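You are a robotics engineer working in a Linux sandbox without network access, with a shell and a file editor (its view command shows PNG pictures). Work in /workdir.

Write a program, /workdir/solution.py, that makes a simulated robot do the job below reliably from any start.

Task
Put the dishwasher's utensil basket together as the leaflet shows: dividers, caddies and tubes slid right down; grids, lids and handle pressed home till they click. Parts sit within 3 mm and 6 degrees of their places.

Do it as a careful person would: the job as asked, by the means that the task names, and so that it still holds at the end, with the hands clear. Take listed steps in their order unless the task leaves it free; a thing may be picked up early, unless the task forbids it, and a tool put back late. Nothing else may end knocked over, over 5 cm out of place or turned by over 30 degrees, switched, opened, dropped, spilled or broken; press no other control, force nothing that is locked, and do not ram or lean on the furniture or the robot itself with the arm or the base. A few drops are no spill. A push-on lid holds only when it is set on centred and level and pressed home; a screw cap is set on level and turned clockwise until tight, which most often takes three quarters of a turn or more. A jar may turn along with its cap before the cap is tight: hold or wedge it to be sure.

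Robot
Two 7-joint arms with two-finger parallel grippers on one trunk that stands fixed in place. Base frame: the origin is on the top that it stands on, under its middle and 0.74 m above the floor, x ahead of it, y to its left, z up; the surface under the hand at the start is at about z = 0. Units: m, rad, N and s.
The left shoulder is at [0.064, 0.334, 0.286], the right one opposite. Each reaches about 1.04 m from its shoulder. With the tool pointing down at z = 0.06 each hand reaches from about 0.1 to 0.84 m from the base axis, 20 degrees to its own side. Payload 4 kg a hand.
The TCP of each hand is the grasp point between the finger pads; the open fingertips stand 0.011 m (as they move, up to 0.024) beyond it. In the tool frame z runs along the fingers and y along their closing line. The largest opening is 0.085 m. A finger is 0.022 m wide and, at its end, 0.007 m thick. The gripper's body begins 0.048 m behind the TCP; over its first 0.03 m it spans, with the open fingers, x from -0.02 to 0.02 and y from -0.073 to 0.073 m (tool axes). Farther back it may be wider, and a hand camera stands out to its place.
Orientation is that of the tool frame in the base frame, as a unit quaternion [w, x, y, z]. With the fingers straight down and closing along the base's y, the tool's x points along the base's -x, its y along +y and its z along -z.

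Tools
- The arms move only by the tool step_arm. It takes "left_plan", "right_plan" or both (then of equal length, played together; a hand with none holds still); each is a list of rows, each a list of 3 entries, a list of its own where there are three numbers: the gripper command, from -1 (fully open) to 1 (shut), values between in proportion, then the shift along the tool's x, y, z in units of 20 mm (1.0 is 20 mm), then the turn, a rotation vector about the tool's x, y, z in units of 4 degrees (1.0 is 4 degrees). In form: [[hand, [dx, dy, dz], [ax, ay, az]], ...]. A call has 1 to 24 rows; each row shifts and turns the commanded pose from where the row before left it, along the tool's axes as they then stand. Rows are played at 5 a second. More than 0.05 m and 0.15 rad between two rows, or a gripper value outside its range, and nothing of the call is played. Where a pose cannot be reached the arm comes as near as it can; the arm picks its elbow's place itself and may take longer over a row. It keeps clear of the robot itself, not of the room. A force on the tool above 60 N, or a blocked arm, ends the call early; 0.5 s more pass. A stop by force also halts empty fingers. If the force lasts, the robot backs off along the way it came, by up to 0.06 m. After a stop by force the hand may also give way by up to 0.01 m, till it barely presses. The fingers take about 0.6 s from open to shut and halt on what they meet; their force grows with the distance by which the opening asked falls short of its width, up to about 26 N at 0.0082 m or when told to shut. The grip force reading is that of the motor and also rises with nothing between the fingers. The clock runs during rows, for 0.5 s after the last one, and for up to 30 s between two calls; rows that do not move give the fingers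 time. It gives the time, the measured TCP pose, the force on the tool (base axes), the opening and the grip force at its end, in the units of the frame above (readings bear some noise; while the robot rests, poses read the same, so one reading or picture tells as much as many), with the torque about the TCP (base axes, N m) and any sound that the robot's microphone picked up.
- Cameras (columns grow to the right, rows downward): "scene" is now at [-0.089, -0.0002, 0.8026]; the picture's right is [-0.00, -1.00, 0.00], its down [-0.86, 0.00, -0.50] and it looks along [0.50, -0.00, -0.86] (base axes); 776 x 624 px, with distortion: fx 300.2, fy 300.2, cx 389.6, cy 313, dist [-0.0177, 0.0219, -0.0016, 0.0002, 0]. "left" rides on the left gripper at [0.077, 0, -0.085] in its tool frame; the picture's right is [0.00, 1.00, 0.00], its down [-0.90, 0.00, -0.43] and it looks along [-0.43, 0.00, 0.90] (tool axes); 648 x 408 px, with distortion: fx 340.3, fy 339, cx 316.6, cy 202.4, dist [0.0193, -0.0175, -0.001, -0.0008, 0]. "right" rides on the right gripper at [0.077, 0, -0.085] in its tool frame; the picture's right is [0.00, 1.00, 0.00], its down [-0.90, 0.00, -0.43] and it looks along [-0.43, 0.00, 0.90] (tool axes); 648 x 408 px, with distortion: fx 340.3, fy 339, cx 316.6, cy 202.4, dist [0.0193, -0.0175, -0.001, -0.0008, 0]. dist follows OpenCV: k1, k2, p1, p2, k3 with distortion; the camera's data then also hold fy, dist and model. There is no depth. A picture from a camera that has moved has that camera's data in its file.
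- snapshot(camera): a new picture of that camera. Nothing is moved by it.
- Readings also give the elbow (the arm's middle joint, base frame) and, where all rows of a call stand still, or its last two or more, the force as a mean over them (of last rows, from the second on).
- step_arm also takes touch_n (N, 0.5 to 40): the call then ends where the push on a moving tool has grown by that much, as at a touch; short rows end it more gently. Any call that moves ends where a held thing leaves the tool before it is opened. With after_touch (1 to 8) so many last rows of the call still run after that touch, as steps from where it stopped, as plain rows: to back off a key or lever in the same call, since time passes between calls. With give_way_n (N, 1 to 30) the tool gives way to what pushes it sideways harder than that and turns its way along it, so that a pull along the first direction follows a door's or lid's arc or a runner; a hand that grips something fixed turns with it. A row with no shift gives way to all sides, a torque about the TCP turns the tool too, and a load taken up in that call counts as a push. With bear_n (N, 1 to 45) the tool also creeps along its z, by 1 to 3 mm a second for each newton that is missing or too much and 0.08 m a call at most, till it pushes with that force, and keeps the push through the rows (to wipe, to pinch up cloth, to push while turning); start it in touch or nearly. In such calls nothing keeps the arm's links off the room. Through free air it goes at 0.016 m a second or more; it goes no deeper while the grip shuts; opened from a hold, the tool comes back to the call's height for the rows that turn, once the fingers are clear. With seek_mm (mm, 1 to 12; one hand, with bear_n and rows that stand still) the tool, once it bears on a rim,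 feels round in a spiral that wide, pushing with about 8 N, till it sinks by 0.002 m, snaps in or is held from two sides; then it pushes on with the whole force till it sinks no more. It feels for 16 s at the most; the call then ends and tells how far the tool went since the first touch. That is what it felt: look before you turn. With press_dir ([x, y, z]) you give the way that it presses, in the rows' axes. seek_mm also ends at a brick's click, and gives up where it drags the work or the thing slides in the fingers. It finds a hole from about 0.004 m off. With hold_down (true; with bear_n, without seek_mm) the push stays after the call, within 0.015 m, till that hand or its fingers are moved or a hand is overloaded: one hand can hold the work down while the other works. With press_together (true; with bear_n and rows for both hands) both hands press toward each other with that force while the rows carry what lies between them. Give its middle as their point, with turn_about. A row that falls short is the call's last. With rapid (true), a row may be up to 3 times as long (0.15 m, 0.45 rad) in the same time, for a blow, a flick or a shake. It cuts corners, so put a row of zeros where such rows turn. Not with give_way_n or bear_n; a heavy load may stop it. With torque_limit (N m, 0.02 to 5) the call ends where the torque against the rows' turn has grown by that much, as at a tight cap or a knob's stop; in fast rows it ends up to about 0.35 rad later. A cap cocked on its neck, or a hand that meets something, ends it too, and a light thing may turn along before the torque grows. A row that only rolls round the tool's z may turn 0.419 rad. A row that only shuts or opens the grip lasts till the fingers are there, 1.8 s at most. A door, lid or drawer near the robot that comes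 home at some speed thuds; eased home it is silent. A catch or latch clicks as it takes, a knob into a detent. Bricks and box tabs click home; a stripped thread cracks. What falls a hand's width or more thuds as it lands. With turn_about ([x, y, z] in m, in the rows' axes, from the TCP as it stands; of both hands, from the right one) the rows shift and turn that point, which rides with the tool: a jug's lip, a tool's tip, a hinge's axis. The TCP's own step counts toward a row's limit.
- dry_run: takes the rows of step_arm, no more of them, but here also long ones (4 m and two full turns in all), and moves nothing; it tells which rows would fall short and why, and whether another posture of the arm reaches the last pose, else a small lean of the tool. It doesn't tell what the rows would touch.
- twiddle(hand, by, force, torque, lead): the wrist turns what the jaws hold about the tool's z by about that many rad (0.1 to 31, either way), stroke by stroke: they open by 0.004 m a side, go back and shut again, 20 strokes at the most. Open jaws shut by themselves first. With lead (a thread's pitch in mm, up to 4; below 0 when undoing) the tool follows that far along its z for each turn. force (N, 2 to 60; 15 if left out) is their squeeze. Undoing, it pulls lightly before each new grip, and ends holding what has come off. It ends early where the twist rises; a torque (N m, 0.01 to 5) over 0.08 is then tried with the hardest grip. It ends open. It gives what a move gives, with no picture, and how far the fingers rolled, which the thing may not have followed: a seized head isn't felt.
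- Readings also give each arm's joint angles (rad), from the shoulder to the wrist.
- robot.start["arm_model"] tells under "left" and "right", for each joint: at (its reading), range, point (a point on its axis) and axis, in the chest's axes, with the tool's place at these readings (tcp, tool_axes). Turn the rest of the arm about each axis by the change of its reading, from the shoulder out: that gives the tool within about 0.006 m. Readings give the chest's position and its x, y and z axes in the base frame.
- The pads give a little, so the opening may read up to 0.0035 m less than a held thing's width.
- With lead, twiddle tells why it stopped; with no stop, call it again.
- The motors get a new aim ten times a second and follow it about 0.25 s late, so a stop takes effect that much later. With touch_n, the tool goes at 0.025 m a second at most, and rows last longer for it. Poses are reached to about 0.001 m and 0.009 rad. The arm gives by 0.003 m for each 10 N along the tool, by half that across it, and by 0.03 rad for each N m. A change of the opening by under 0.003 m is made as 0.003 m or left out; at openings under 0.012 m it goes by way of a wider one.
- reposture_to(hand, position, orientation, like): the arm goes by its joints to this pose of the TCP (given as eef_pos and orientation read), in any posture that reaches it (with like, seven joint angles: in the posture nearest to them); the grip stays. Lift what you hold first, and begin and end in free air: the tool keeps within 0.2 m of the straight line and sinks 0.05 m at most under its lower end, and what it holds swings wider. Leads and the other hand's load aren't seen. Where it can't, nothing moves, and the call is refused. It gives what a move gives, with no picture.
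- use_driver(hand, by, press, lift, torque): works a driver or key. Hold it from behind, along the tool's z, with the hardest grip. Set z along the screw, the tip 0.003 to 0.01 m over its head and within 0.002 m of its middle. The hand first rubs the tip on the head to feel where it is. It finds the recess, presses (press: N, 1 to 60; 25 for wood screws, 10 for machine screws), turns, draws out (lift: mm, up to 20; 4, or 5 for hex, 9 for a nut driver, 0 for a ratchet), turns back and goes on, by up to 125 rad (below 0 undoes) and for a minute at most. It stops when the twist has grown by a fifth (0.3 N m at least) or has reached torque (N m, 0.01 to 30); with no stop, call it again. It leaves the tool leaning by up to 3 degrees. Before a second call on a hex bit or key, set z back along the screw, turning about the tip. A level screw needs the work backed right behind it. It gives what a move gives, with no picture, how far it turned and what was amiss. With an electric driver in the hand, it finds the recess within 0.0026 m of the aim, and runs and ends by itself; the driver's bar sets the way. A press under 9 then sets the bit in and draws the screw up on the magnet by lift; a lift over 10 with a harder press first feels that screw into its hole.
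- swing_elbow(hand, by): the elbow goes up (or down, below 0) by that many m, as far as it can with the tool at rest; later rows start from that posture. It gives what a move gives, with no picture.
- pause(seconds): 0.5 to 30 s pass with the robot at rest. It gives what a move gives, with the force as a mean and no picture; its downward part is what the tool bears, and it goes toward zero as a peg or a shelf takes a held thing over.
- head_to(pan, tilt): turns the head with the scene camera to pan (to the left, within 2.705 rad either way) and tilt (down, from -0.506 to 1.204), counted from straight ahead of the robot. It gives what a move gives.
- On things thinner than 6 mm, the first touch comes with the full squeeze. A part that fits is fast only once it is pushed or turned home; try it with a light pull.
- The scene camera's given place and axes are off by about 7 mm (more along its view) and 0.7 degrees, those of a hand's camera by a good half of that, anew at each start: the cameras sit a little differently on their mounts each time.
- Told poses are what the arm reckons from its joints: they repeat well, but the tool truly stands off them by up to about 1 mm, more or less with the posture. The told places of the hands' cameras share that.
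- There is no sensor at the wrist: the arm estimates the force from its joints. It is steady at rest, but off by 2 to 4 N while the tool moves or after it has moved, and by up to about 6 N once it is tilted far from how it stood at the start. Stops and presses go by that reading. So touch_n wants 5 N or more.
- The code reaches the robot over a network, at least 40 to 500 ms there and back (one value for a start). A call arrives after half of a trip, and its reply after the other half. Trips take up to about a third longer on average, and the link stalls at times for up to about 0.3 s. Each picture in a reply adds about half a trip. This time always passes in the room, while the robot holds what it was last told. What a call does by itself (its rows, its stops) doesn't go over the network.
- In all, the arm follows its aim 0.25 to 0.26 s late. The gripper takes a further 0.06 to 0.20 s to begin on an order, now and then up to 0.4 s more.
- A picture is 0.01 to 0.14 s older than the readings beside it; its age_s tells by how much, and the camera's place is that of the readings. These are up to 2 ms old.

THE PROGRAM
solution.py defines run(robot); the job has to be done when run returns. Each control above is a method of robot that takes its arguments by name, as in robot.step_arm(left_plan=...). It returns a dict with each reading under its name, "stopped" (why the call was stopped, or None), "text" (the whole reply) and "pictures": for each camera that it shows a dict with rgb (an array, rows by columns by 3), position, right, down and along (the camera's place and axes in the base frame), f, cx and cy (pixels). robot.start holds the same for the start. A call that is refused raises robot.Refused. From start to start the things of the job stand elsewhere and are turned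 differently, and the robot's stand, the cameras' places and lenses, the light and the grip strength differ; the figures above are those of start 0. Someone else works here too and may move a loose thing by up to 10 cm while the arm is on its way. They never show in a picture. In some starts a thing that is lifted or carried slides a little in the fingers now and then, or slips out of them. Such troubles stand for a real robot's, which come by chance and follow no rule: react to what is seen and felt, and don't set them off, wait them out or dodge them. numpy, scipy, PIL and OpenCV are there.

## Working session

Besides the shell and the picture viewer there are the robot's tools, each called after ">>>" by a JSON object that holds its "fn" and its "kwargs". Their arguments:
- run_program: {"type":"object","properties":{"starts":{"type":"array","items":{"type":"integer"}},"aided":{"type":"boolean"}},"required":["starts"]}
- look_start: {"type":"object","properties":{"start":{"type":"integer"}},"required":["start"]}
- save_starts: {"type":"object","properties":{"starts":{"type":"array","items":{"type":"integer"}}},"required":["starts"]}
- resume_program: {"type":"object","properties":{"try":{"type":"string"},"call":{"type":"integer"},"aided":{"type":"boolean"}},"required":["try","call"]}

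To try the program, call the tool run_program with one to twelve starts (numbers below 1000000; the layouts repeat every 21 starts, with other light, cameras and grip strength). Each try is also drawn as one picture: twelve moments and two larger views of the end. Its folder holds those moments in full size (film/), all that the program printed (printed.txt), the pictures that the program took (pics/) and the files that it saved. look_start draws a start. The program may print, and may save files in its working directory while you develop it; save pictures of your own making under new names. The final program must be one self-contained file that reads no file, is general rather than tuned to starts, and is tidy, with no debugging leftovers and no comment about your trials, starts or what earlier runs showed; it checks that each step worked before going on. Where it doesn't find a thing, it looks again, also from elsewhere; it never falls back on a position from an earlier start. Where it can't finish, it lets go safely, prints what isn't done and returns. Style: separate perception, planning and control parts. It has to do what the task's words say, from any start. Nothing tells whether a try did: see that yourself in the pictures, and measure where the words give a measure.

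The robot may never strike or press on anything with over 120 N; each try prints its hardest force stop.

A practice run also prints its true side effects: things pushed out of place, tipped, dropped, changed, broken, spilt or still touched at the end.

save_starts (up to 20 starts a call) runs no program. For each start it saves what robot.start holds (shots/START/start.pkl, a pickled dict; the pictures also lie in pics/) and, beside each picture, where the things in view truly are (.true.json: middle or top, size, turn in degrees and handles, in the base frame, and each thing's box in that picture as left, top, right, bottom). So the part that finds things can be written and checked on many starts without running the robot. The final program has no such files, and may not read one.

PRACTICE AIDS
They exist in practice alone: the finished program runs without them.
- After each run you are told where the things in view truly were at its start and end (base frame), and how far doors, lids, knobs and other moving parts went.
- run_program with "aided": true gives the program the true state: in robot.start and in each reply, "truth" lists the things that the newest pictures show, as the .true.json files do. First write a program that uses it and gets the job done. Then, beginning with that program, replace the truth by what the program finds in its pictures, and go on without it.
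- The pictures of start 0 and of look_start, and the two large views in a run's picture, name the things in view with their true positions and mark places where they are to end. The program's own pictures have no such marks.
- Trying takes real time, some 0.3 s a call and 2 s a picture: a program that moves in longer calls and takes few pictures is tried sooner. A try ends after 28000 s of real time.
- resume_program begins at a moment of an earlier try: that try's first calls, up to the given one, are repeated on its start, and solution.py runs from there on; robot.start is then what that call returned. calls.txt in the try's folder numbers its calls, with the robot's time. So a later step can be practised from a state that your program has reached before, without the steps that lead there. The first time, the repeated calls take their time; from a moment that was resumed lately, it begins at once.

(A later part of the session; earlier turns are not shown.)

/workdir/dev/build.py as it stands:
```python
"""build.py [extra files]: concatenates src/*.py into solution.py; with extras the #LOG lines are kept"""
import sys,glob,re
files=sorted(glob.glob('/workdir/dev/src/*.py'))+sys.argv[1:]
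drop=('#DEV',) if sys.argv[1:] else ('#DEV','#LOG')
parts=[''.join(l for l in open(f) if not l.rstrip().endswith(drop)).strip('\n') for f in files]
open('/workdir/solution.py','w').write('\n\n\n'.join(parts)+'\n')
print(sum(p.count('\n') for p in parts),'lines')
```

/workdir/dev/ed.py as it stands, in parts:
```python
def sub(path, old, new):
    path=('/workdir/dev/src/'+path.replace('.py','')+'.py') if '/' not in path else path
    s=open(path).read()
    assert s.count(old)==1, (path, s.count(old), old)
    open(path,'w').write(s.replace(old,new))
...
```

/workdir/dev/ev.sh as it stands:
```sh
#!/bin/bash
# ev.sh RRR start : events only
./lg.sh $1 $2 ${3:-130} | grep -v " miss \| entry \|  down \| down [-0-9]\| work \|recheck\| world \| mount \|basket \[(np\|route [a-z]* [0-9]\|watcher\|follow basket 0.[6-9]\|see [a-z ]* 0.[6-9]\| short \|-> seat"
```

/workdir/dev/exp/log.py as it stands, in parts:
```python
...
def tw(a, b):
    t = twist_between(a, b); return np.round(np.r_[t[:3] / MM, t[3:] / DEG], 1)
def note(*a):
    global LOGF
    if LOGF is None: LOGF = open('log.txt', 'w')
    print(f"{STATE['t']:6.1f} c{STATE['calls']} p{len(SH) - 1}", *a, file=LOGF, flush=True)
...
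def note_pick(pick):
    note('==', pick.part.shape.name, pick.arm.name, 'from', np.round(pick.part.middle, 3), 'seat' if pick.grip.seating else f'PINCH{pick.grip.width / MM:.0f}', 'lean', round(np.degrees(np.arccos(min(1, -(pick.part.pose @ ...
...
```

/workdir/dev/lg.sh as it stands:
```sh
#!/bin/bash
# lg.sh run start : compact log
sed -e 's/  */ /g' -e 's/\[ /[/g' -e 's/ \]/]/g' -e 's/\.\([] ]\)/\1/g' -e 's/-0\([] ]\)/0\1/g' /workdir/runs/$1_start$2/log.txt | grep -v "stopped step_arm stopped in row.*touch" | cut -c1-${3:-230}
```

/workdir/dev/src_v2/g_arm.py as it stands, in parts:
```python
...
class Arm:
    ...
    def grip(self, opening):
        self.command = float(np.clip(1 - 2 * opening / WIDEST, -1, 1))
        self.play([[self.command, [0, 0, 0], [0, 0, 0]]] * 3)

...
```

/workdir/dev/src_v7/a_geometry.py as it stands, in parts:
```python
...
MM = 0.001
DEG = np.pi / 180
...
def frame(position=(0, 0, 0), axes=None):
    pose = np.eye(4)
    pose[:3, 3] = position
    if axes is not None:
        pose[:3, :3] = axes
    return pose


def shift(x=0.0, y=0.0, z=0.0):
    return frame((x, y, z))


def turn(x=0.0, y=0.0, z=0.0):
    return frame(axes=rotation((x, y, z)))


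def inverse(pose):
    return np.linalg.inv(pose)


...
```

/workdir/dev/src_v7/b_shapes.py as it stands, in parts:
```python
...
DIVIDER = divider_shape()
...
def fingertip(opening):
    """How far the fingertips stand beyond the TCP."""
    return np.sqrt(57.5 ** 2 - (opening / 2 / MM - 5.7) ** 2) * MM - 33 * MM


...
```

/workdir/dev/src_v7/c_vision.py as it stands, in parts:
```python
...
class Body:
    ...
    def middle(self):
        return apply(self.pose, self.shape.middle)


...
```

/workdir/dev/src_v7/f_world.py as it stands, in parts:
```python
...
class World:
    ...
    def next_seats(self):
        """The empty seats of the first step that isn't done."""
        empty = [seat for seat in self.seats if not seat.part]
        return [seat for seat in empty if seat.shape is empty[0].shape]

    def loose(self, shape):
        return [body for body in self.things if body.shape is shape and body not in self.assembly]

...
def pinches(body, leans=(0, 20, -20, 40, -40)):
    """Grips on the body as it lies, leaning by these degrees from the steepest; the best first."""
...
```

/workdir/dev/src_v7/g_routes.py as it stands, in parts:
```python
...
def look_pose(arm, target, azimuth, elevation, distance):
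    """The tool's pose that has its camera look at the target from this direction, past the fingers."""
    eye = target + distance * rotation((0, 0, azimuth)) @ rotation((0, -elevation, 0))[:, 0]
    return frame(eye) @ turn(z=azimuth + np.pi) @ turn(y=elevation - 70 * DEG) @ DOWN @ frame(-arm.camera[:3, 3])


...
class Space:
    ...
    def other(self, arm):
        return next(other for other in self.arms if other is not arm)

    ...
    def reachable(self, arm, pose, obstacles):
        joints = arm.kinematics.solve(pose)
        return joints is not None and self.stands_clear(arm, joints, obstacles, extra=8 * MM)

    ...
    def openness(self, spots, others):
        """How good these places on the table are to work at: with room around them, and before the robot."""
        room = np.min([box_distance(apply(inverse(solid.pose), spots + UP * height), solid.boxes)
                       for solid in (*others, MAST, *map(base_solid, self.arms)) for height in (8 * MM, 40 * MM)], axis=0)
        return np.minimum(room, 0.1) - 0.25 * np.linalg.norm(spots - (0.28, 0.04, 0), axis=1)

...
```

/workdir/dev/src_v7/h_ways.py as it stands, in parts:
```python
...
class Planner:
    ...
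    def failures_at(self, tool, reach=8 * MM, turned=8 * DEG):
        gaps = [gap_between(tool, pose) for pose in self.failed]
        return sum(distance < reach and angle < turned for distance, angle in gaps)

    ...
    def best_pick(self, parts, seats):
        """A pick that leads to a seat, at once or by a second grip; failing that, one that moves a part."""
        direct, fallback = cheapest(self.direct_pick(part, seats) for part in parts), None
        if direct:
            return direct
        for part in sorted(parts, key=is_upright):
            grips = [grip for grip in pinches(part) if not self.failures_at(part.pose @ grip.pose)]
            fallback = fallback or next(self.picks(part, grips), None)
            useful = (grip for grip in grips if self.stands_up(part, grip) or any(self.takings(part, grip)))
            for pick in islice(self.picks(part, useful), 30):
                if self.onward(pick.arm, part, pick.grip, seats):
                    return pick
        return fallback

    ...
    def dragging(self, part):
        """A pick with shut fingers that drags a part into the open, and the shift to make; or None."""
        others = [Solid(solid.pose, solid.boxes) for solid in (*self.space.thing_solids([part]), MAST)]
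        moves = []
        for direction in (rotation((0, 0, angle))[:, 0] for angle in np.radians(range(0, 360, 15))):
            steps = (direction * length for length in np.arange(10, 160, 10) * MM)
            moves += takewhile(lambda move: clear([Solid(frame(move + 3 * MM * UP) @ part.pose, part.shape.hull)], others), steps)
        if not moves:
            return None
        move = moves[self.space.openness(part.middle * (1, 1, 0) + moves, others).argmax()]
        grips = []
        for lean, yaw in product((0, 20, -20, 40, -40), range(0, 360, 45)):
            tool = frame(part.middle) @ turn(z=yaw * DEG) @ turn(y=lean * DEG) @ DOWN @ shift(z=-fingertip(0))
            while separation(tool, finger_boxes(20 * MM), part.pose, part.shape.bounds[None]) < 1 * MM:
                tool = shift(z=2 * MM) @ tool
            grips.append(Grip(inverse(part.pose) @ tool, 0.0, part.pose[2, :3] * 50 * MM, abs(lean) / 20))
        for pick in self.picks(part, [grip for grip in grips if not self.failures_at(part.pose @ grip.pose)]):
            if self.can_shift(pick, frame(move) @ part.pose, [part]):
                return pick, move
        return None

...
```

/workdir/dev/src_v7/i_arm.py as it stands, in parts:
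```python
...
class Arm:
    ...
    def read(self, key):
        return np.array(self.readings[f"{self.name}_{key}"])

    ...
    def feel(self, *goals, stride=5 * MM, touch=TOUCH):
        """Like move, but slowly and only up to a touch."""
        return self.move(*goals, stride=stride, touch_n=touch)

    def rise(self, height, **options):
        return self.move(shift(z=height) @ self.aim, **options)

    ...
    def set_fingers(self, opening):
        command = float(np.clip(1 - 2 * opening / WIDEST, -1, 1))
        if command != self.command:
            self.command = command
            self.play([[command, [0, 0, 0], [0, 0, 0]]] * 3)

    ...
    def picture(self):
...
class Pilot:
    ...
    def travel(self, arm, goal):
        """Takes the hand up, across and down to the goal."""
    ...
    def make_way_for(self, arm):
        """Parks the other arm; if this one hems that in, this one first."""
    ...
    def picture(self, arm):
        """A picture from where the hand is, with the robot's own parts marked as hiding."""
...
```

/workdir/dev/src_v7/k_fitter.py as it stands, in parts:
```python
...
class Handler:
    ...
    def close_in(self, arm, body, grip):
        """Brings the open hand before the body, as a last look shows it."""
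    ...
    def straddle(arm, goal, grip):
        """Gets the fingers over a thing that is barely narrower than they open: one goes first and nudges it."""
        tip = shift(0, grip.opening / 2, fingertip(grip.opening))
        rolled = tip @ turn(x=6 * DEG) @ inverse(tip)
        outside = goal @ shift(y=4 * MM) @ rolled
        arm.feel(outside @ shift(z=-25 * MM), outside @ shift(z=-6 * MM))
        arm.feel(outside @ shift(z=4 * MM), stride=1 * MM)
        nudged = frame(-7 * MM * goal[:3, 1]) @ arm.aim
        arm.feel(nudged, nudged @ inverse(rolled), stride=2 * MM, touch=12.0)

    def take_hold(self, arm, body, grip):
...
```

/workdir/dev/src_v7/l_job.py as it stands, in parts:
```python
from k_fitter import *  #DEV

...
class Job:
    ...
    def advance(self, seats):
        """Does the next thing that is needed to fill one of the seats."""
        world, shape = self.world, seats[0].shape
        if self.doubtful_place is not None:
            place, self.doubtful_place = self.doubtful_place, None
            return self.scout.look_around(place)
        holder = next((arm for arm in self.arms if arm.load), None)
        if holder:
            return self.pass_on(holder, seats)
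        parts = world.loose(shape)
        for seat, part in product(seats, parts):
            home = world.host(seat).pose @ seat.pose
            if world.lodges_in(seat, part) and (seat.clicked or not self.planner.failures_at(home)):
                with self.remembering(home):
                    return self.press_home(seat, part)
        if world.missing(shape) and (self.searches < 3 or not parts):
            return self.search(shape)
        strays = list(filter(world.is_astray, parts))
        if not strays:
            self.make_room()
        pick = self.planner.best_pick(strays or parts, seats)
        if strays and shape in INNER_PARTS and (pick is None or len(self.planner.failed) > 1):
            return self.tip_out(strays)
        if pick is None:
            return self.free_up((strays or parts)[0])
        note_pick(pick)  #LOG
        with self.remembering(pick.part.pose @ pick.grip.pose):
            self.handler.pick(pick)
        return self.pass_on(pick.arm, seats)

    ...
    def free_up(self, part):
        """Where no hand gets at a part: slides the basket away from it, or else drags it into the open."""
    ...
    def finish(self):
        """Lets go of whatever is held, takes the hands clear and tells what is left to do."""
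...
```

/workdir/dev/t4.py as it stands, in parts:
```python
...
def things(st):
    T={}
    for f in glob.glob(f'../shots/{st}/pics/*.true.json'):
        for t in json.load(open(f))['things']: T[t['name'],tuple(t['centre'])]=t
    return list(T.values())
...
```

```bash
cd /workdir/dev && cat exp/resume.py; cat resume.txt; sed -n '338,348p' ../runs/031_start9/calls.txt | cut -c1-150; cat src/g_routes.py
```

```text
def restore(robot, run, st, k):
    d = pickle.load(open(f'/workdir/runs/{run:03d}_start{st}/shots.pkl', 'rb')); s = d['shots'][k]
    start = dict(robot.start); start['arm_model'] = d['model']
    start.update(robot.pause(seconds=0.5)); robot.start = start
    job = STATE['job'] = Job(robot); w = job.world
    by = {x.name: x for x in (BASKET, DIVIDER, HANDLE, CADDY, TUBE, SPOON_GRID, FORK_GRID, LID, TRAY, LEAFLET)}
    w.things = [Body(by[n], p.copy()) for n, p in s['world']]; w.basket = w.things[0]
    for seat, f in zip(w.seats, s['seats']):
        if f and HANDLING[seat.shape].railed:
            seat.part = min([b for b in w.things if b.shape.name == seat.shape.name], key=lambda b: np.linalg.norm(b.pose[:3, 3] - (w.basket.pose @ seat.pose)[:3, 3]))
        elif f:
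            p = Body(seat.shape, w.host(seat).pose @ seat.pose); w.things.append(p); w.fill(seat, p)
    for arm in job.arms:
        arm.mount = [x['mount'] for x in d['shots'] if x['cam'] == arm.name][-1]
        arm.command = float(np.clip(1 - 2 * arm.opening / WIDEST, -1, 1))
    job.space.unknown = []; job.scout.first_look = lambda: None
    job.scout.azimuth = s.get('azimuth', 0)
    return job
def run(robot):
    np.set_printoptions(suppress=True, linewidth=200)
    try:
        RES = eval(open('/workdir/dev/resume.txt').read())
        job = restore(robot, *RES[:3])
        if len(RES) > 3: job.doubtful_place = np.array(RES[3])
        if 'INJ' in globals(): INJ['done'].add(sum(s.part is not None for s in job.world.seats))
        experiment(job)
    except Exception:
        note(traceback.format_exc()); print(traceback.format_exc()[-400:])
    finally:
        pickle.dump(dict(shots=SH, model=robot.start['arm_model']), open('shots.pkl', 'wb'))
(27,31,113)
338 849.0 s snapshot
339 851.2 s reposture_to
340 852.3 s pause
341 852.4 s snapshot
342 863.0 s reposture_to
343 864.1 s pause
344 864.1 s snapshot
345 893.5 s reposture_to
346 898.9 s reposture_to
347 903.4 s step_arm
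348 904.5 s pause
from f_world import *  #DEV


# ======================================================================
# Planning: keeping clear
# ======================================================================

CARRY_HEIGHT = 0.135


class Solid:
    """Boxes at a pose, and the room to leave around them."""

    def __init__(self, pose, boxes, margin=0.0):
        self.pose, self.boxes, self.margin = pose, np.reshape(boxes, (-1, 2, 3)), margin
        middles = apply(pose, self.boxes.mean(1))
        halves = (self.boxes[:, 1] - self.boxes[:, 0]) / 2 @ np.abs(pose[:3, :3]).T
        self.low, self.high = (middles - halves).min(0), (middles + halves).max(0)

    def gap(self, other):
        return separation(self.pose, self.boxes, other.pose, other.boxes)

    def meets(self, other, extra=0.0):
        margin = self.margin + other.margin + extra
        return max((self.low - other.high).max(), (other.low - self.high).max()) < margin and self.gap(other) < margin


def clear(solids, obstacles, extra=0.0):
    return not any(solid.meets(obstacle, extra) for solid in solids for obstacle in obstacles)


TABLE = Solid(np.eye(4), block(2000, 2000, (-50, 0)), 1 * MM)
MAST = Solid(np.eye(4), block((-130, 70), 45, (0, 850)), 8 * MM)
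UNSURVEYED = [Solid(np.eye(4), block(2000, 2000, (0, 170))), Solid(np.eye(4), block((630, 2000), 2000, (0, 270)))]


def hand_solids(arm, tool, opening=None):
    """The hand and what it holds; with an opening given, the empty hand."""
    solids = [Solid(tool, hand_boxes(arm.opening if opening is None else opening))]
    if arm.load and opening is None:
        solids.append(Solid(tool @ arm.held, arm.load.shape.bounds))
    return solids


def arm_solids(arm, joints, opening=None, margin=0.0):
    solids = [Solid(*link) for link in arm.kinematics.links(joints)]
    solids += hand_solids(arm, arm.kinematics.forward(joints)[0], opening)
    for solid in solids:
        solid.margin = margin
    return solids


def base_solid(arm):
    return Solid(frame(arm.kinematics.shoulder * (1, 1, 0)), block(46, 46, (0, 335)), 10 * MM)


def park_pose(arm):
    side = np.sign(arm.kinematics.shoulder[1])
    return shift(0.27, 0.6 * side, 0.41 if arm.load else 0.31) @ turn(z=-side * 130 * DEG) @ DOWN


def look_pose(arm, target, azimuth, elevation, distance):
    """The tool's pose that has its camera look at the target from this direction, past the fingers."""
    eye = target + distance * rotation((0, 0, azimuth)) @ rotation((0, -elevation, 0))[:, 0]
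    return frame(eye) @ turn(z=azimuth + np.pi) @ turn(y=elevation - 70 * DEG) @ DOWN @ frame(-arm.camera[:3, 3])


def swing_legs(kinematics, start, end):
    """A swing cut into legs in which the tool keeps near the straight line."""
    places = np.array([kinematics.forward(joints)[0][:3, 3] for joints in np.linspace(start, end, 9)])
    straying = np.linalg.norm(places - np.linspace(places[0], places[-1], 9), axis=1).max()
    if straying < 0.18 and places[:, 2].min() > places[[0, -1], 2].min() - 0.04:
        return [end]
    return swing_legs(kinematics, start, (start + end) / 2) + swing_legs(kinematics, (start + end) / 2, end)


class Space:
    """Where the arms can be and go."""

    def __init__(self, world, arms):
        self.world, self.arms = world, arms
        self.unknown = UNSURVEYED
        self.random = np.random.default_rng(0)

    def other(self, arm):
        return next(other for other in self.arms if other is not arm)

    def thing_solids(self, without=()):
        held = [arm.load for arm in self.arms]
        solids = [Solid(body.pose, body.shape.hull, 2.5 * MM) for body in self.world.things
                  if body not in without and body not in held]
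        for leaflet in self.world.loose(LEAFLET):
            behind = frame(leaflet.pose[:3, 3]) @ turn(z=heading(leaflet.pose))
            solids += [Solid(leaflet.pose, block((0, 60), 210, (0, 297)), 6 * MM),
                       Solid(behind, block((190, 900), 2000, (0, 2000)))]
        return solids

    def obstacles(self, arm, without=(), parked=False):
        """All that the arm has to keep clear of; the other arm where it is, or parked."""
        other = self.other(arm)
        joints = other.kinematics.solve(park_pose(other)) if parked else other.joints
        return [TABLE, MAST, base_solid(other), *arm_solids(other, joints, margin=25 * MM),
                *self.unknown, *self.thing_solids(without)]

    @staticmethod
    def stands_clear(arm, joints, obstacles, opening=None, extra=0.0):
        solids = arm_solids(arm, joints, opening)
        return clear(solids, obstacles, extra) and clear(solids[2:], [base_solid(arm), solids[0]], extra)

    def reachable(self, arm, pose, obstacles):
        joints = arm.kinematics.solve(pose)
        return joints is not None and self.stands_clear(arm, joints, obstacles, extra=8 * MM)

    def effort(self, arm, poses, obstacles, opening=None):
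        """How awkward it is for the arm to go through these poses; infinite if it can't."""
        joints, worst = None, 0.0
        for pose in poses:
            joints = arm.kinematics.solve(pose, joints)
            if joints is None or not self.stands_clear(arm, joints, obstacles, opening):
                return np.inf
            tightness = 10 * max(0.0, 0.15 - arm.kinematics.room(joints)) + 4 * max(0.0, 0.9 - abs(joints[3]))
            worst = max(worst, tightness + 3 * abs(joints[2]))
        return worst

    @staticmethod
    def raised(arm, pose, near=None):
        """The pose moved up till the hand and its load are at carrying height, or as far as it reaches."""
        for rise in np.arange(CARRY_HEIGHT - min(solid.low[2] for solid in hand_solids(arm, pose)), 1 * MM, -10 * MM):
            if arm.kinematics.solve(shift(z=rise) @ pose, near) is not None:
                return shift(z=rise) @ pose
        return pose

    def goes_straight(self, arm, goal):
        obstacles = self.obstacles(arm)
        postures = [arm.kinematics.solve(blend(arm.aim, goal, share), arm.joints) for share in (0.25, 0.5, 0.75, 1)]
        return all(joints is not None and self.stands_clear(arm, joints, obstacles) for joints in postures)

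    def route(self, arm, goal):
        """Postures to swing through, the last of them at the goal; None if no way is found."""
        start, end = arm.joints, arm.kinematics.solve(goal)
        obstacles = [copy(obstacle) for obstacle in self.obstacles(arm)]
        for solid, obstacle in product(arm_solids(arm, start), obstacles):
            if solid.meets(obstacle):
                obstacle.margin = solid.gap(obstacle)

        def is_free(joints):
            way_gone = min(np.abs(joints - start).max(), np.abs(joints - end).max())
            return self.stands_clear(arm, joints, obstacles, extra=min(40 * MM * way_gone - 2 * MM, 10 * MM))

        def joins(first, second):
            count = 2 + int(np.abs(second - first).max() / 0.04)
            return all(map(is_free, self.random.permutation(np.linspace(first, second, count))))

        if end is None or not is_free(end):
            return None
        path = [start, end] if joins(start, end) else self.detour(arm, start, end, is_free, joins)
        return path and [leg for ends in zip(path, path[1:]) for leg in swing_legs(arm.kinematics, *ends)]

    def detour(self, arm, start, end, is_free, joins, count=300):
        """Grows paths from both ends through postures near the direct swing, till they meet."""
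        noise = self.random.normal(0, (0.5, 0.3, 0.15, 0.4, 0.3, 0.4, 0.5), (count, 7))
        shares = self.random.uniform(0, 1, (count, 1))
        trees = [[start]], [[end]]
        for via in start + shares * (end - start) + noise * np.linspace(0.2, 1.6, count)[:, None]:
            if arm.kinematics.room(via) < 0.04 or not is_free(via):
                continue
            nearest = [[tree[0], *sorted(tree[1:], key=lambda path: np.abs(path[-1] - via).max())[:2]] for tree in trees]
            paths = [next(([*path, via] for path in tried if joins(path[-1], via)), None) for tried in nearest]
            if all(paths):
                return paths[0] + paths[1][-2::-1]
            for tree, path in zip(trees, paths):
                tree += [path] if path else []
        return None

    def viewpoint(self, arm, target, azimuth, elevation, distance):
        """A pose from which the arm's camera sees the target from about this direction, or None."""
        obstacles = self.obstacles(arm)
        changes = sorted(product((0, 15, -15, 30, -30, 45, -45), (0, 10, -10, 20)), key=lambda change: np.hypot(*change))
        poses = (look_pose(arm, target, azimuth + aside * DEG, elevation + higher * DEG, distance) for aside, higher in changes)
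        return next((pose for pose in poses if self.reachable(arm, pose, obstacles)), None)

    def watch_poses(self, arm, points, lowest):
        """Poses from which this arm's camera sees the points while the other hand works down to `lowest`."""
        worker = self.other(arm)
        blockers = [*self.thing_solids(), Solid(worker.pose, hand_boxes(worker.opening))]
        closing, options = np.arctan2(*worker.pose[1::-1, 1]), []
        for turned, elevation, distance in product(np.radians(range(0, 360, 15)), (32, 42), (0.3, 0.37)):
            pose = look_pose(arm, points.mean(0), closing + turned, elevation * DEG, distance)
            eye = (pose @ arm.camera)[:3, 3]
            hidden = np.any([hidden_by(solid.boxes, apply(inverse(solid.pose), eye),
                                       apply(inverse(solid.pose), points), 1 * MM) for solid in blockers], axis=0)
            own_side = unit(eye - points.mean(0)) @ unit(arm.kinematics.shoulder - worker.kinematics.shoulder)
            cost = hidden.mean() + 0.4 * np.sin(turned) ** 2 - 0.15 * own_side + elevation / 200 + distance
            if hidden.mean() < 0.7:
                options.append((cost, pose))
        obstacles = self.obstacles(arm)
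        for share in (0.5, 1):
            joints = worker.kinematics.solve(blend(worker.pose, lowest, share), worker.joints)
            obstacles += [] if joints is None else arm_solids(worker, joints, margin=25 * MM)
        return (pose for _, pose in sorted(options, key=lambda option: option[0]) if self.reachable(arm, pose, obstacles))

    def openness(self, spots, others):
        """How good these places on the table are to work at: with room around them, and before the robot."""
        room = np.min([box_distance(apply(inverse(solid.pose), spots + UP * height), solid.boxes)
                       for solid in (*others, MAST, *map(base_solid, self.arms)) for height in (8 * MM, 40 * MM)], axis=0)
        return np.minimum(room, 0.1) - 0.25 * np.linalg.norm(spots - (0.28, 0.04, 0), axis=1)

    def open_spots(self, without):
        spots, others = lattice_of(0.03, 0.15, 0.3, 0) + (0.3, 0, 0), self.thing_solids(without)
        if self.world.basket not in without:
            others.append(Solid(self.world.basket.pose, block(165, (-80, 50), (0, 100))))
        return spots[np.argsort(-self.openness(spots, others))[:4]]
```

```bash
cd /workdir/dev && cat ed.py && python3 - <<'EOF'
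from ed import *
sub('h_ways', """        for part in sorted(parts, key=is_upright):
            grips = [grip for grip in pinches(part) if not self.failures_at(part.pose @ grip.pose)]
""", """        for part in sorted(parts, key=is_upright):
            if self.failures_at(frame(part.middle), 50 * MM, np.pi) > 1:
                continue
            grips = [grip for grip in pinches(part) if not self.failures_at(part.pose @ grip.pose)]
""")
sub('h_ways', """        move = moves[self.space.openness(part.middle * (1, 1, 0) + moves, others).argmax()]
""", """        merits = self.space.openness(part.middle * (1, 1, 0) + moves, others) + 0.4 * np.linalg.norm(moves, axis=1).clip(0, 0.1)
        move = moves[merits.argmax()]
""")
sub('l_job', """            return self.free_up((strays or parts)[0])
""", """            return self.free_up(max(strays or parts, key=lambda part: part.middle[2]))
""")
sub('k_fitter', """        nudged = frame(-7 * MM * goal[:3, 1]) @ arm.aim
        arm.feel(nudged, nudged @ inverse(rolled), stride=2 * MM, touch=12.0)
""", """        nudged, eased = frame(-7 * MM * goal[:3, 1]) @ arm.aim, shift(z=1 * MM)
        arm.feel(eased @ arm.aim, eased @ nudged, nudged, nudged @ inverse(rolled), stride=2 * MM, touch=12.0)
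""")
EOF
echo "(31,9,85)" > resume.txt
cat > exp/one2.py <<'EOF'
def experiment(job):
    job.searches = 3
    job.world.missing_orig = job.world.missing
    for _ in range(2):
        seats = job.world.next_seats()
        job.planner.failed = []
        for _ in range(14):
            try:
                job.advance(job.world.next_seats())
            except Trouble as trouble:
                note("TROUBLE", trouble)
                job.doubtful_place = job.doubtful_place if trouble.place is None else trouble.place
                if isinstance(trouble, Slipped) and trouble.body is not job.world.basket:
                    job.world.things.remove(trouble.body)
            if any(seat.part for seat in seats): break
        else:
            break
        job.searches = 0
    job.finish()
EOF
python3 build.py exp/log.py exp/resume.py exp/one2.py
```

```text
def sub(path, old, new):
    path=('/workdir/dev/src/'+path.replace('.py','')+'.py') if '/' not in path else path
    s=open(path).read()
    assert s.count(old)==1, (path, s.count(old), old)
    open(path,'w').write(s.replace(old,new))
def between(path, start, end, new):
    """replaces from `start` up to (not including) `end`"""
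    path=('/workdir/dev/src/'+path.replace('.py','')+'.py') if '/' not in path else path
    s=open(path).read()
    assert s.count(start)==1, (path, s.count(start), start)
    i=s.index(start); j=s.index(end,i+1) if end else len(s)
    open(path,'w').write(s[:i]+new+s[j:])
2998 lines
```

>>> {"fn": "resume_program", "kwargs": {"try": "031_start9", "call": 344, "aided": true}}

```text
start 9: the program ran to its end; ended at 1485 s after 262 calls; force stops 0; side effects: none; picture: runs/032_start9/film.png
truly, at the start (base frame, m): utensil basket middle [0.438, 0.193, 0.05], turned 87.0 degrees; basket divider middle [0.4, 0.525, 0.052], turned -90.0 degrees; side caddy middle [0.291, 0.517, 0.039], turned -23.0 degrees; chopstick tube middle [0.456, -0.14, 0.044], turned -180.0 degrees; basket divider middle [0.4, 0.45, 0.052], turned -90.0 degrees; side caddy middle [0.301, 0.417, 0.039], turned 130.0 degrees; chopstick tube middle [0.456, -0.22, 0.044], turned -180.0 degrees; caddy lid middle [0.36, -0.18, 0.017], turned -90.0 degrees; fork grid middle [0.245, -0.102, 0.017], turned -90.0 degrees; spoon grid middle [0.245, -0.18, 0.017], turned -90.0 degrees; caddy lid middle [0.36, -0.258, 0.017], turned -90.0 degrees; fork grid middle [0.245, -0.258, 0.017], turned -90.0 degrees; spoon grid middle [0.37, -0.102, 0.017], turned -90.0 degrees; basket handle middle [0.4, 0.374, 0.082], turned -90.0 degrees; utensil basket leaflet middle [0.625, 0.153, 0.133], turned -87.0 degrees; grid tray middle [0.34, -0.18, 0.006], turned -90.0 degrees
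truly, at the end (base frame, m): utensil basket middle [0.433, 0.161, 0.05], turned 88.0 degrees; basket divider middle [0.427, 0.109, 0.052], turned -92.0 degrees; side caddy middle [0.291, 0.518, 0.039], turned -23.0 degrees; chopstick tube middle [0.456, -0.14, 0.044], turned -180.0 degrees; basket divider middle [0.431, 0.213, 0.052], turned -92.0 degrees; side caddy middle [0.301, 0.417, 0.039], turned 130.0 degrees; chopstick tube middle [0.456, -0.22, 0.044], turned -180.0 degrees; caddy lid middle [0.36, -0.18, 0.017], turned -90.0 degrees; fork grid middle [0.245, -0.102, 0.017], turned -90.0 degrees; spoon grid middle [0.245, -0.18, 0.017], turned -90.0 degrees; caddy lid middle [0.36, -0.258, 0.017], turned -90.0 degrees; fork grid middle [0.245, -0.258, 0.017], turned -90.0 degrees; spoon grid middle [0.37, -0.102, 0.017], turned -90.0 degrees; basket handle middle [0.4, 0.374, 0.082], turned -90.0 degrees; checked napkin middle [0.13, -0.519, 0.017], its own corners [[0.077, -0.516, 0.025], [0.139, -0.607, 0.003], [0.106, -0.561, 0.032], [0.07, -0.408, 0.003]], 19% lying open; divider tray middle [0.34, 0.45, 0.012], turned -90.0 degrees
Not done: spoon grid, spoon grid, fork grid, fork grid, caddy, caddy, caddy lid, caddy lid, tube, tube, handle
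```

```bash
cd /workdir/dev && ./ev.sh 032 9 170
```

```text
 867.5 c4 p1 == divider left from [0.32 0.009 0.006] PINCH83 lean 1 cost 3.0
 895.3 c14 p2 gripped 0.0735 [3 -2.1 3.9 -0.1 -1.3 -0.1]
 895.3 c14 p2 missed 0.0735 [3 -2.1 3.9 -0.1 -1.3 -0.1]
 899.2 c16 p2 TROUBLE the fingers didn't close on the divider
 930.7 c30 p6 seated? divider 0.28 truth[104.7, 193.8, 49.8, -15.1] tilt 90
 930.7 c30 p6 seated? divider 0.32 truth[100.7, 89.1, 50.0, -17.0] tilt 90
 930.7 c30 p6 == divider left from [0.335 0.006 0.006] PINCH83 lean 0 cost 3.0
 972.2 c40 p7 gripped 0.0732 [5.1 -0.8 2.4 -0.2 -0.3 0.3]
 972.2 c40 p7 missed 0.0732 [5.1 -0.8 2.4 -0.2 -0.3 0.3]
 975.8 c42 p7 TROUBLE the fingers didn't close on the divider
1010.3 c56 p11 by holes 0.56 [0.38 0.163 0.062] 1 truth[51.3, 140.6, 59.8, 70.1] tilt 90
1010.3 c56 p11 seated? divider 0.26 truth[102.1, 193.8, 49.4, -20.2] tilt 90
1010.3 c56 p11 seated? divider 0.23 truth[97.5, 88.9, 50.1, -20.2] tilt 90
1010.3 c56 p11 drag left [0.336 0.006 0.007] [-0.087 0.05 0] 0.0
1059.7 c68 p13 bearing [-1.7 -1.4 1.6] [0.3439 0.0069 0.0296]
1067.7 c70 p13 bearing [0.6 -1.6 8.3] [0.2602 0.0571 0.0296]
1102.8 c85 p17 by holes 0.65 [0.39 0.203 0.052] 8 truth[123.9, 141.7, 50.1, 87.8] tilt 90
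1102.8 c85 p17 seated? divider 0.45 truth[164.4, 154.6, 51.0, -2.4] tilt 90
1139.9 c102 p17 pressed on False -38.3
1141.3 c103 p17 TROUBLE no divider is to be felt in its seat
1169.4 c116 p21 seated? divider 0.14 truth[164.4, 155.1, 50.0, 0.6] tilt 90
1169.4 c116 p21 seated? divider 0.09 truth[160.0, 50.0, 50.0, -1.3] tilt 90
1169.4 c116 p21 == divider left from [0.26 0.057 0.005] PINCH83 lean 0 cost 3.0
1197.5 c125 p22 gripped 0.0828 [4.1 -0.6 -1.7 -0.1 -0.8 0.2]
1198.7 c126 p22 -> HANDOVER [0.359 0.028 0.231] 100 -1.4
1201.2 c127 p22 stopped step_arm stopped in row 5 (left hand): the held thing left the tool; the commanded pose is now the measured one [0.3 -1.1 -0.9]
1201.2 c127 p22 TROUBLE the divider slipped out of the fingers
1237.6 c141 p26 by holes 0.84 [0.295 0.063 0.006] 0 truth[0.4, 0.5, 1.3, -79.6] tilt 90
1237.6 c141 p26 by holes 0.9 [0.266 0.061 0.003] 1 truth[0.2, 0.9, 0.5, 53.5] tilt 90
1237.6 c141 p26 == divider left from [0.295 0.063 0.006] PINCH83 lean 0 cost 3.0
1277.4 c152 p27 gripped 0.0828 [-3.6 -0.8 -1.8 -0.1 0.4 0]
1278.6 c153 p27 -> HANDOVER [0.363 0.034 0.236] -96 -1.4
1303.7 c167 p30 gripped 0.0027 [0.1 0.2 -0.9 -0.5 0.2 0]
1311.2 c170 p30 refused it found no way there; nothing moved
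1360.3 c202 p40 seat 0.46 [0.2 0.4 0.1 0.1 0.1 0] truth[1.3, 1.4, 0.0, -0.2] tilt 0
1360.3 c202 p40 == divider left from [0.266 0.061 0.003] PINCH83 lean 2 cost 3.1
1391.7 c213 p41 gripped 0.0828 [3 -0.3 -0.7 0 -0.1 -0.2]
1392.9 c214 p41 -> HANDOVER [0.359 0.028 0.231] 100 -1.4
1419.4 c228 p44 gripped 0.0027 [-0.4 -0.2 0.1 0 0 -0.2]
1473.8 c257 p52 seat 0.72 [0.3 -0.1 0.1 0.1 0.1 0.1] truth[0.8, 0.8, 0.1, 0.1] tilt 0
```

```bash
cd /workdir/dev && cat > exp/x1.py <<'EOF'
def experiment(job):
    w = job.world; part = w.loose(DIVIDER)[0]
    pick = job.planner.best_pick([part], w.next_seats()); note_pick(pick)
    arm, grip = pick.arm, pick.grip; other = job.space.other(arm)
    job.pilot.make_way_for(arm)
    arm.set_fingers(grip.opening); job.handler.close_in(arm, part, grip)
    goal = part.pose @ grip.pose
    note('goal', goal[:3, 3], 'closing', goal[:3, 1], 'part', part.middle)
    az = np.arctan2(goal[1, 0], goal[0, 0]) + np.pi
    obstacles = job.space.obstacles(other)
    for a, el, d in product((0, 15, -15, 30, -30, 180, 165, 195), (25, 32, 40), (0.24, 0.28, 0.33)):
        pose = look_pose(other, part.middle, az + a * DEG, el * DEG, d)
        if job.space.reachable(other, pose, obstacles):
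            note('watch', a, el, d); job.pilot.travel(other, pose); break
    def st(text):
        other.picture(); note(text, tw(goal, arm.pose), arm.read('ft_force'), arm.opening, [(np.round(t['centre'], 4), t['tilt']) for t in STATE.get('truth', []) if 'divider' in t['name'] and 'tray' not in t['name']])
    tip = shift(0, grip.opening / 2, fingertip(grip.opening))
    rolled = tip @ turn(x=6 * DEG) @ inverse(tip)
    outside = goal @ shift(y=4 * MM) @ rolled
    arm.feel(outside @ shift(z=-25 * MM), outside @ shift(z=-6 * MM)); st('above')
    note(arm.feel(outside @ shift(z=4 * MM), stride=1 * MM)); st('down')
    nudged, eased = frame(-7 * MM * goal[:3, 1]) @ arm.aim, shift(z=1 * MM)
    note(arm.feel(eased @ arm.aim, eased @ nudged, stride=2 * MM, touch=12.0)); st('nudged')
    note(arm.feel(nudged, nudged @ inverse(rolled), stride=2 * MM, touch=12.0)); st('unrolled')
    arm.set_fingers(grip.width - 12 * MM); st('shut')
    arm.rise(20 * MM, stride=7 * MM); st('up')
EOF
python3 build.py exp/log.py exp/resume.py exp/x1.py
```

```text
3005 lines
```

>>> {"fn": "resume_program", "kwargs": {"try": "031_start9", "call": 344, "aided": true}}

```text
start 9: the program ran to its end; ended at 908 s after 31 calls; force stops 0; side effects: none; picture: runs/033_start9/film.png
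truly, at the start (base frame, m): utensil basket middle [0.438, 0.193, 0.05], turned 87.0 degrees; basket divider middle [0.4, 0.525, 0.052], turned -90.0 degrees; side caddy middle [0.291, 0.517, 0.039], turned -23.0 degrees; chopstick tube middle [0.456, -0.14, 0.044], turned -180.0 degrees; basket divider middle [0.4, 0.45, 0.052], turned -90.0 degrees; side caddy middle [0.301, 0.417, 0.039], turned 130.0 degrees; chopstick tube middle [0.456, -0.22, 0.044], turned -180.0 degrees; caddy lid middle [0.36, -0.18, 0.017], turned -90.0 degrees; fork grid middle [0.245, -0.102, 0.017], turned -90.0 degrees; spoon grid middle [0.245, -0.18, 0.017], turned -90.0 degrees; caddy lid middle [0.36, -0.258, 0.017], turned -90.0 degrees; fork grid middle [0.245, -0.258, 0.017], turned -90.0 degrees; spoon grid middle [0.37, -0.102, 0.017], turned -90.0 degrees; basket handle middle [0.4, 0.374, 0.082], turned -90.0 degrees; utensil basket leaflet middle [0.625, 0.153, 0.133], turned -87.0 degrees; grid tray middle [0.34, -0.18, 0.006], turned -90.0 degrees
truly, at the end (base frame, m): utensil basket middle [0.432, 0.162, 0.05], turned 87.0 degrees; basket divider middle [0.331, 0.008, 0.005], turned -82.0 degrees; side caddy middle [0.291, 0.518, 0.039], turned -23.0 degrees; chopstick tube middle [0.456, -0.14, 0.044], turned -180.0 degrees; basket divider middle [0.328, 0.024, 0.002], turned -82.0 degrees; side caddy middle [0.301, 0.417, 0.039], turned 130.0 degrees; chopstick tube middle [0.456, -0.22, 0.044], turned -180.0 degrees; caddy lid middle [0.36, -0.18, 0.017], turned -90.0 degrees; fork grid middle [0.245, -0.102, 0.017], turned -90.0 degrees; spoon grid middle [0.245, -0.18, 0.017], turned -90.0 degrees; caddy lid middle [0.36, -0.258, 0.017], turned -90.0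 degrees; fork grid middle [0.245, -0.258, 0.017], turned -90.0 degrees; spoon grid middle [0.37, -0.102, 0.017], turned -90.0 degrees; basket handle middle [0.4, 0.374, 0.082], turned -90.0 degrees; grid tray middle [0.34, -0.18, 0.006], turned -90.0 degrees; utensil basket leaflet middle [0.625, 0.153, 0.133], turned -87.0 degrees
```

```bash
cd /workdir/dev && cat ../runs/033_start9/log.txt | sed 's/array//g' | cut -c1-260; python3 sh.py 033 9 "[3,4,5,6,7,8]"
```

```text
 867.5 c4 p1 == divider left from [0.32  0.009 0.006] PINCH83 lean 1 cost 3.0
 883.7 c9 p2 see divider 0.77 [ 0.5 -0.1 -1.4 -1.2 -0.7  0.1] truth[-0.3, 1.5, 0.4, -8.4] tilt 90
 884.7 c10 p2 goal [0.32071569 0.00873692 0.0158787 ] closing [-0.99452791 -0.10447035  0.00041633] part [0.32073544 0.00850716 0.00538557]
 884.7 c10 p2 watch 180 25 0.33
 892.9 c15 p3 above [-6.8 -0.2  9.9  0.4 -6.1  0.2] [-0.9 -0.9  0.4] 0.0852 [(([0.321, 0.007, 0.005]), 90), (([0.312, 0.022, 0.002]), 90)]
 895.6 c16 p3 None
 896.7 c18 p4 down [-5.7 -0.4 -0.2  0.5 -5.9  0.2] [-1.2  0.   2.8] 0.0852 [(([0.322, 0.007, 0.005]), 90), (([0.313, 0.022, 0.002]), 90)]
 898.4 c19 p4 None
 899.4 c21 p5 nudged [ 1.1  0.5  1.   0.4 -6.1  0.2] [-1.5 -0.3  0.3] 0.0852 [(([0.329, 0.008, 0.005]), 90), (([0.32 , 0.023, 0.002]), 90)]
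 902.5 c22 p5 None
 903.6 c24 p6 unrolled [ 3.   0.3 -2.3 -0.1 -0.7  0.4] [-0.9  0.6  6.1] 0.0855 [(([0.333, 0.008, 0.018]), 90), (([0.32 , 0.022, 0.002]), 90)]
 906.2 c27 p7 shut [ 3.  -2.5  3.1  0.1 -1.5  0.2] [-3.7  0.6 16.6] 0.0747 [(([0.328, 0.005, 0.005]), 90), (([0.326, 0.021, 0.002]), 90)]
 907.3 c28 p7    stopped step_arm stopped in row 3 (left hand): the held thing left the tool; the commanded pose is now the measured one [-0.1 -0.9 -0.3]
 908.4 c30 p8 up [ 2.7  0.3 11.6 -0.1  0.3 -0. ] [-0.3 -1.1 -0.4] 0.0711 [(([0.331, 0.008, 0.005]), 90), (([0.328, 0.024, 0.002]), 90)]
```

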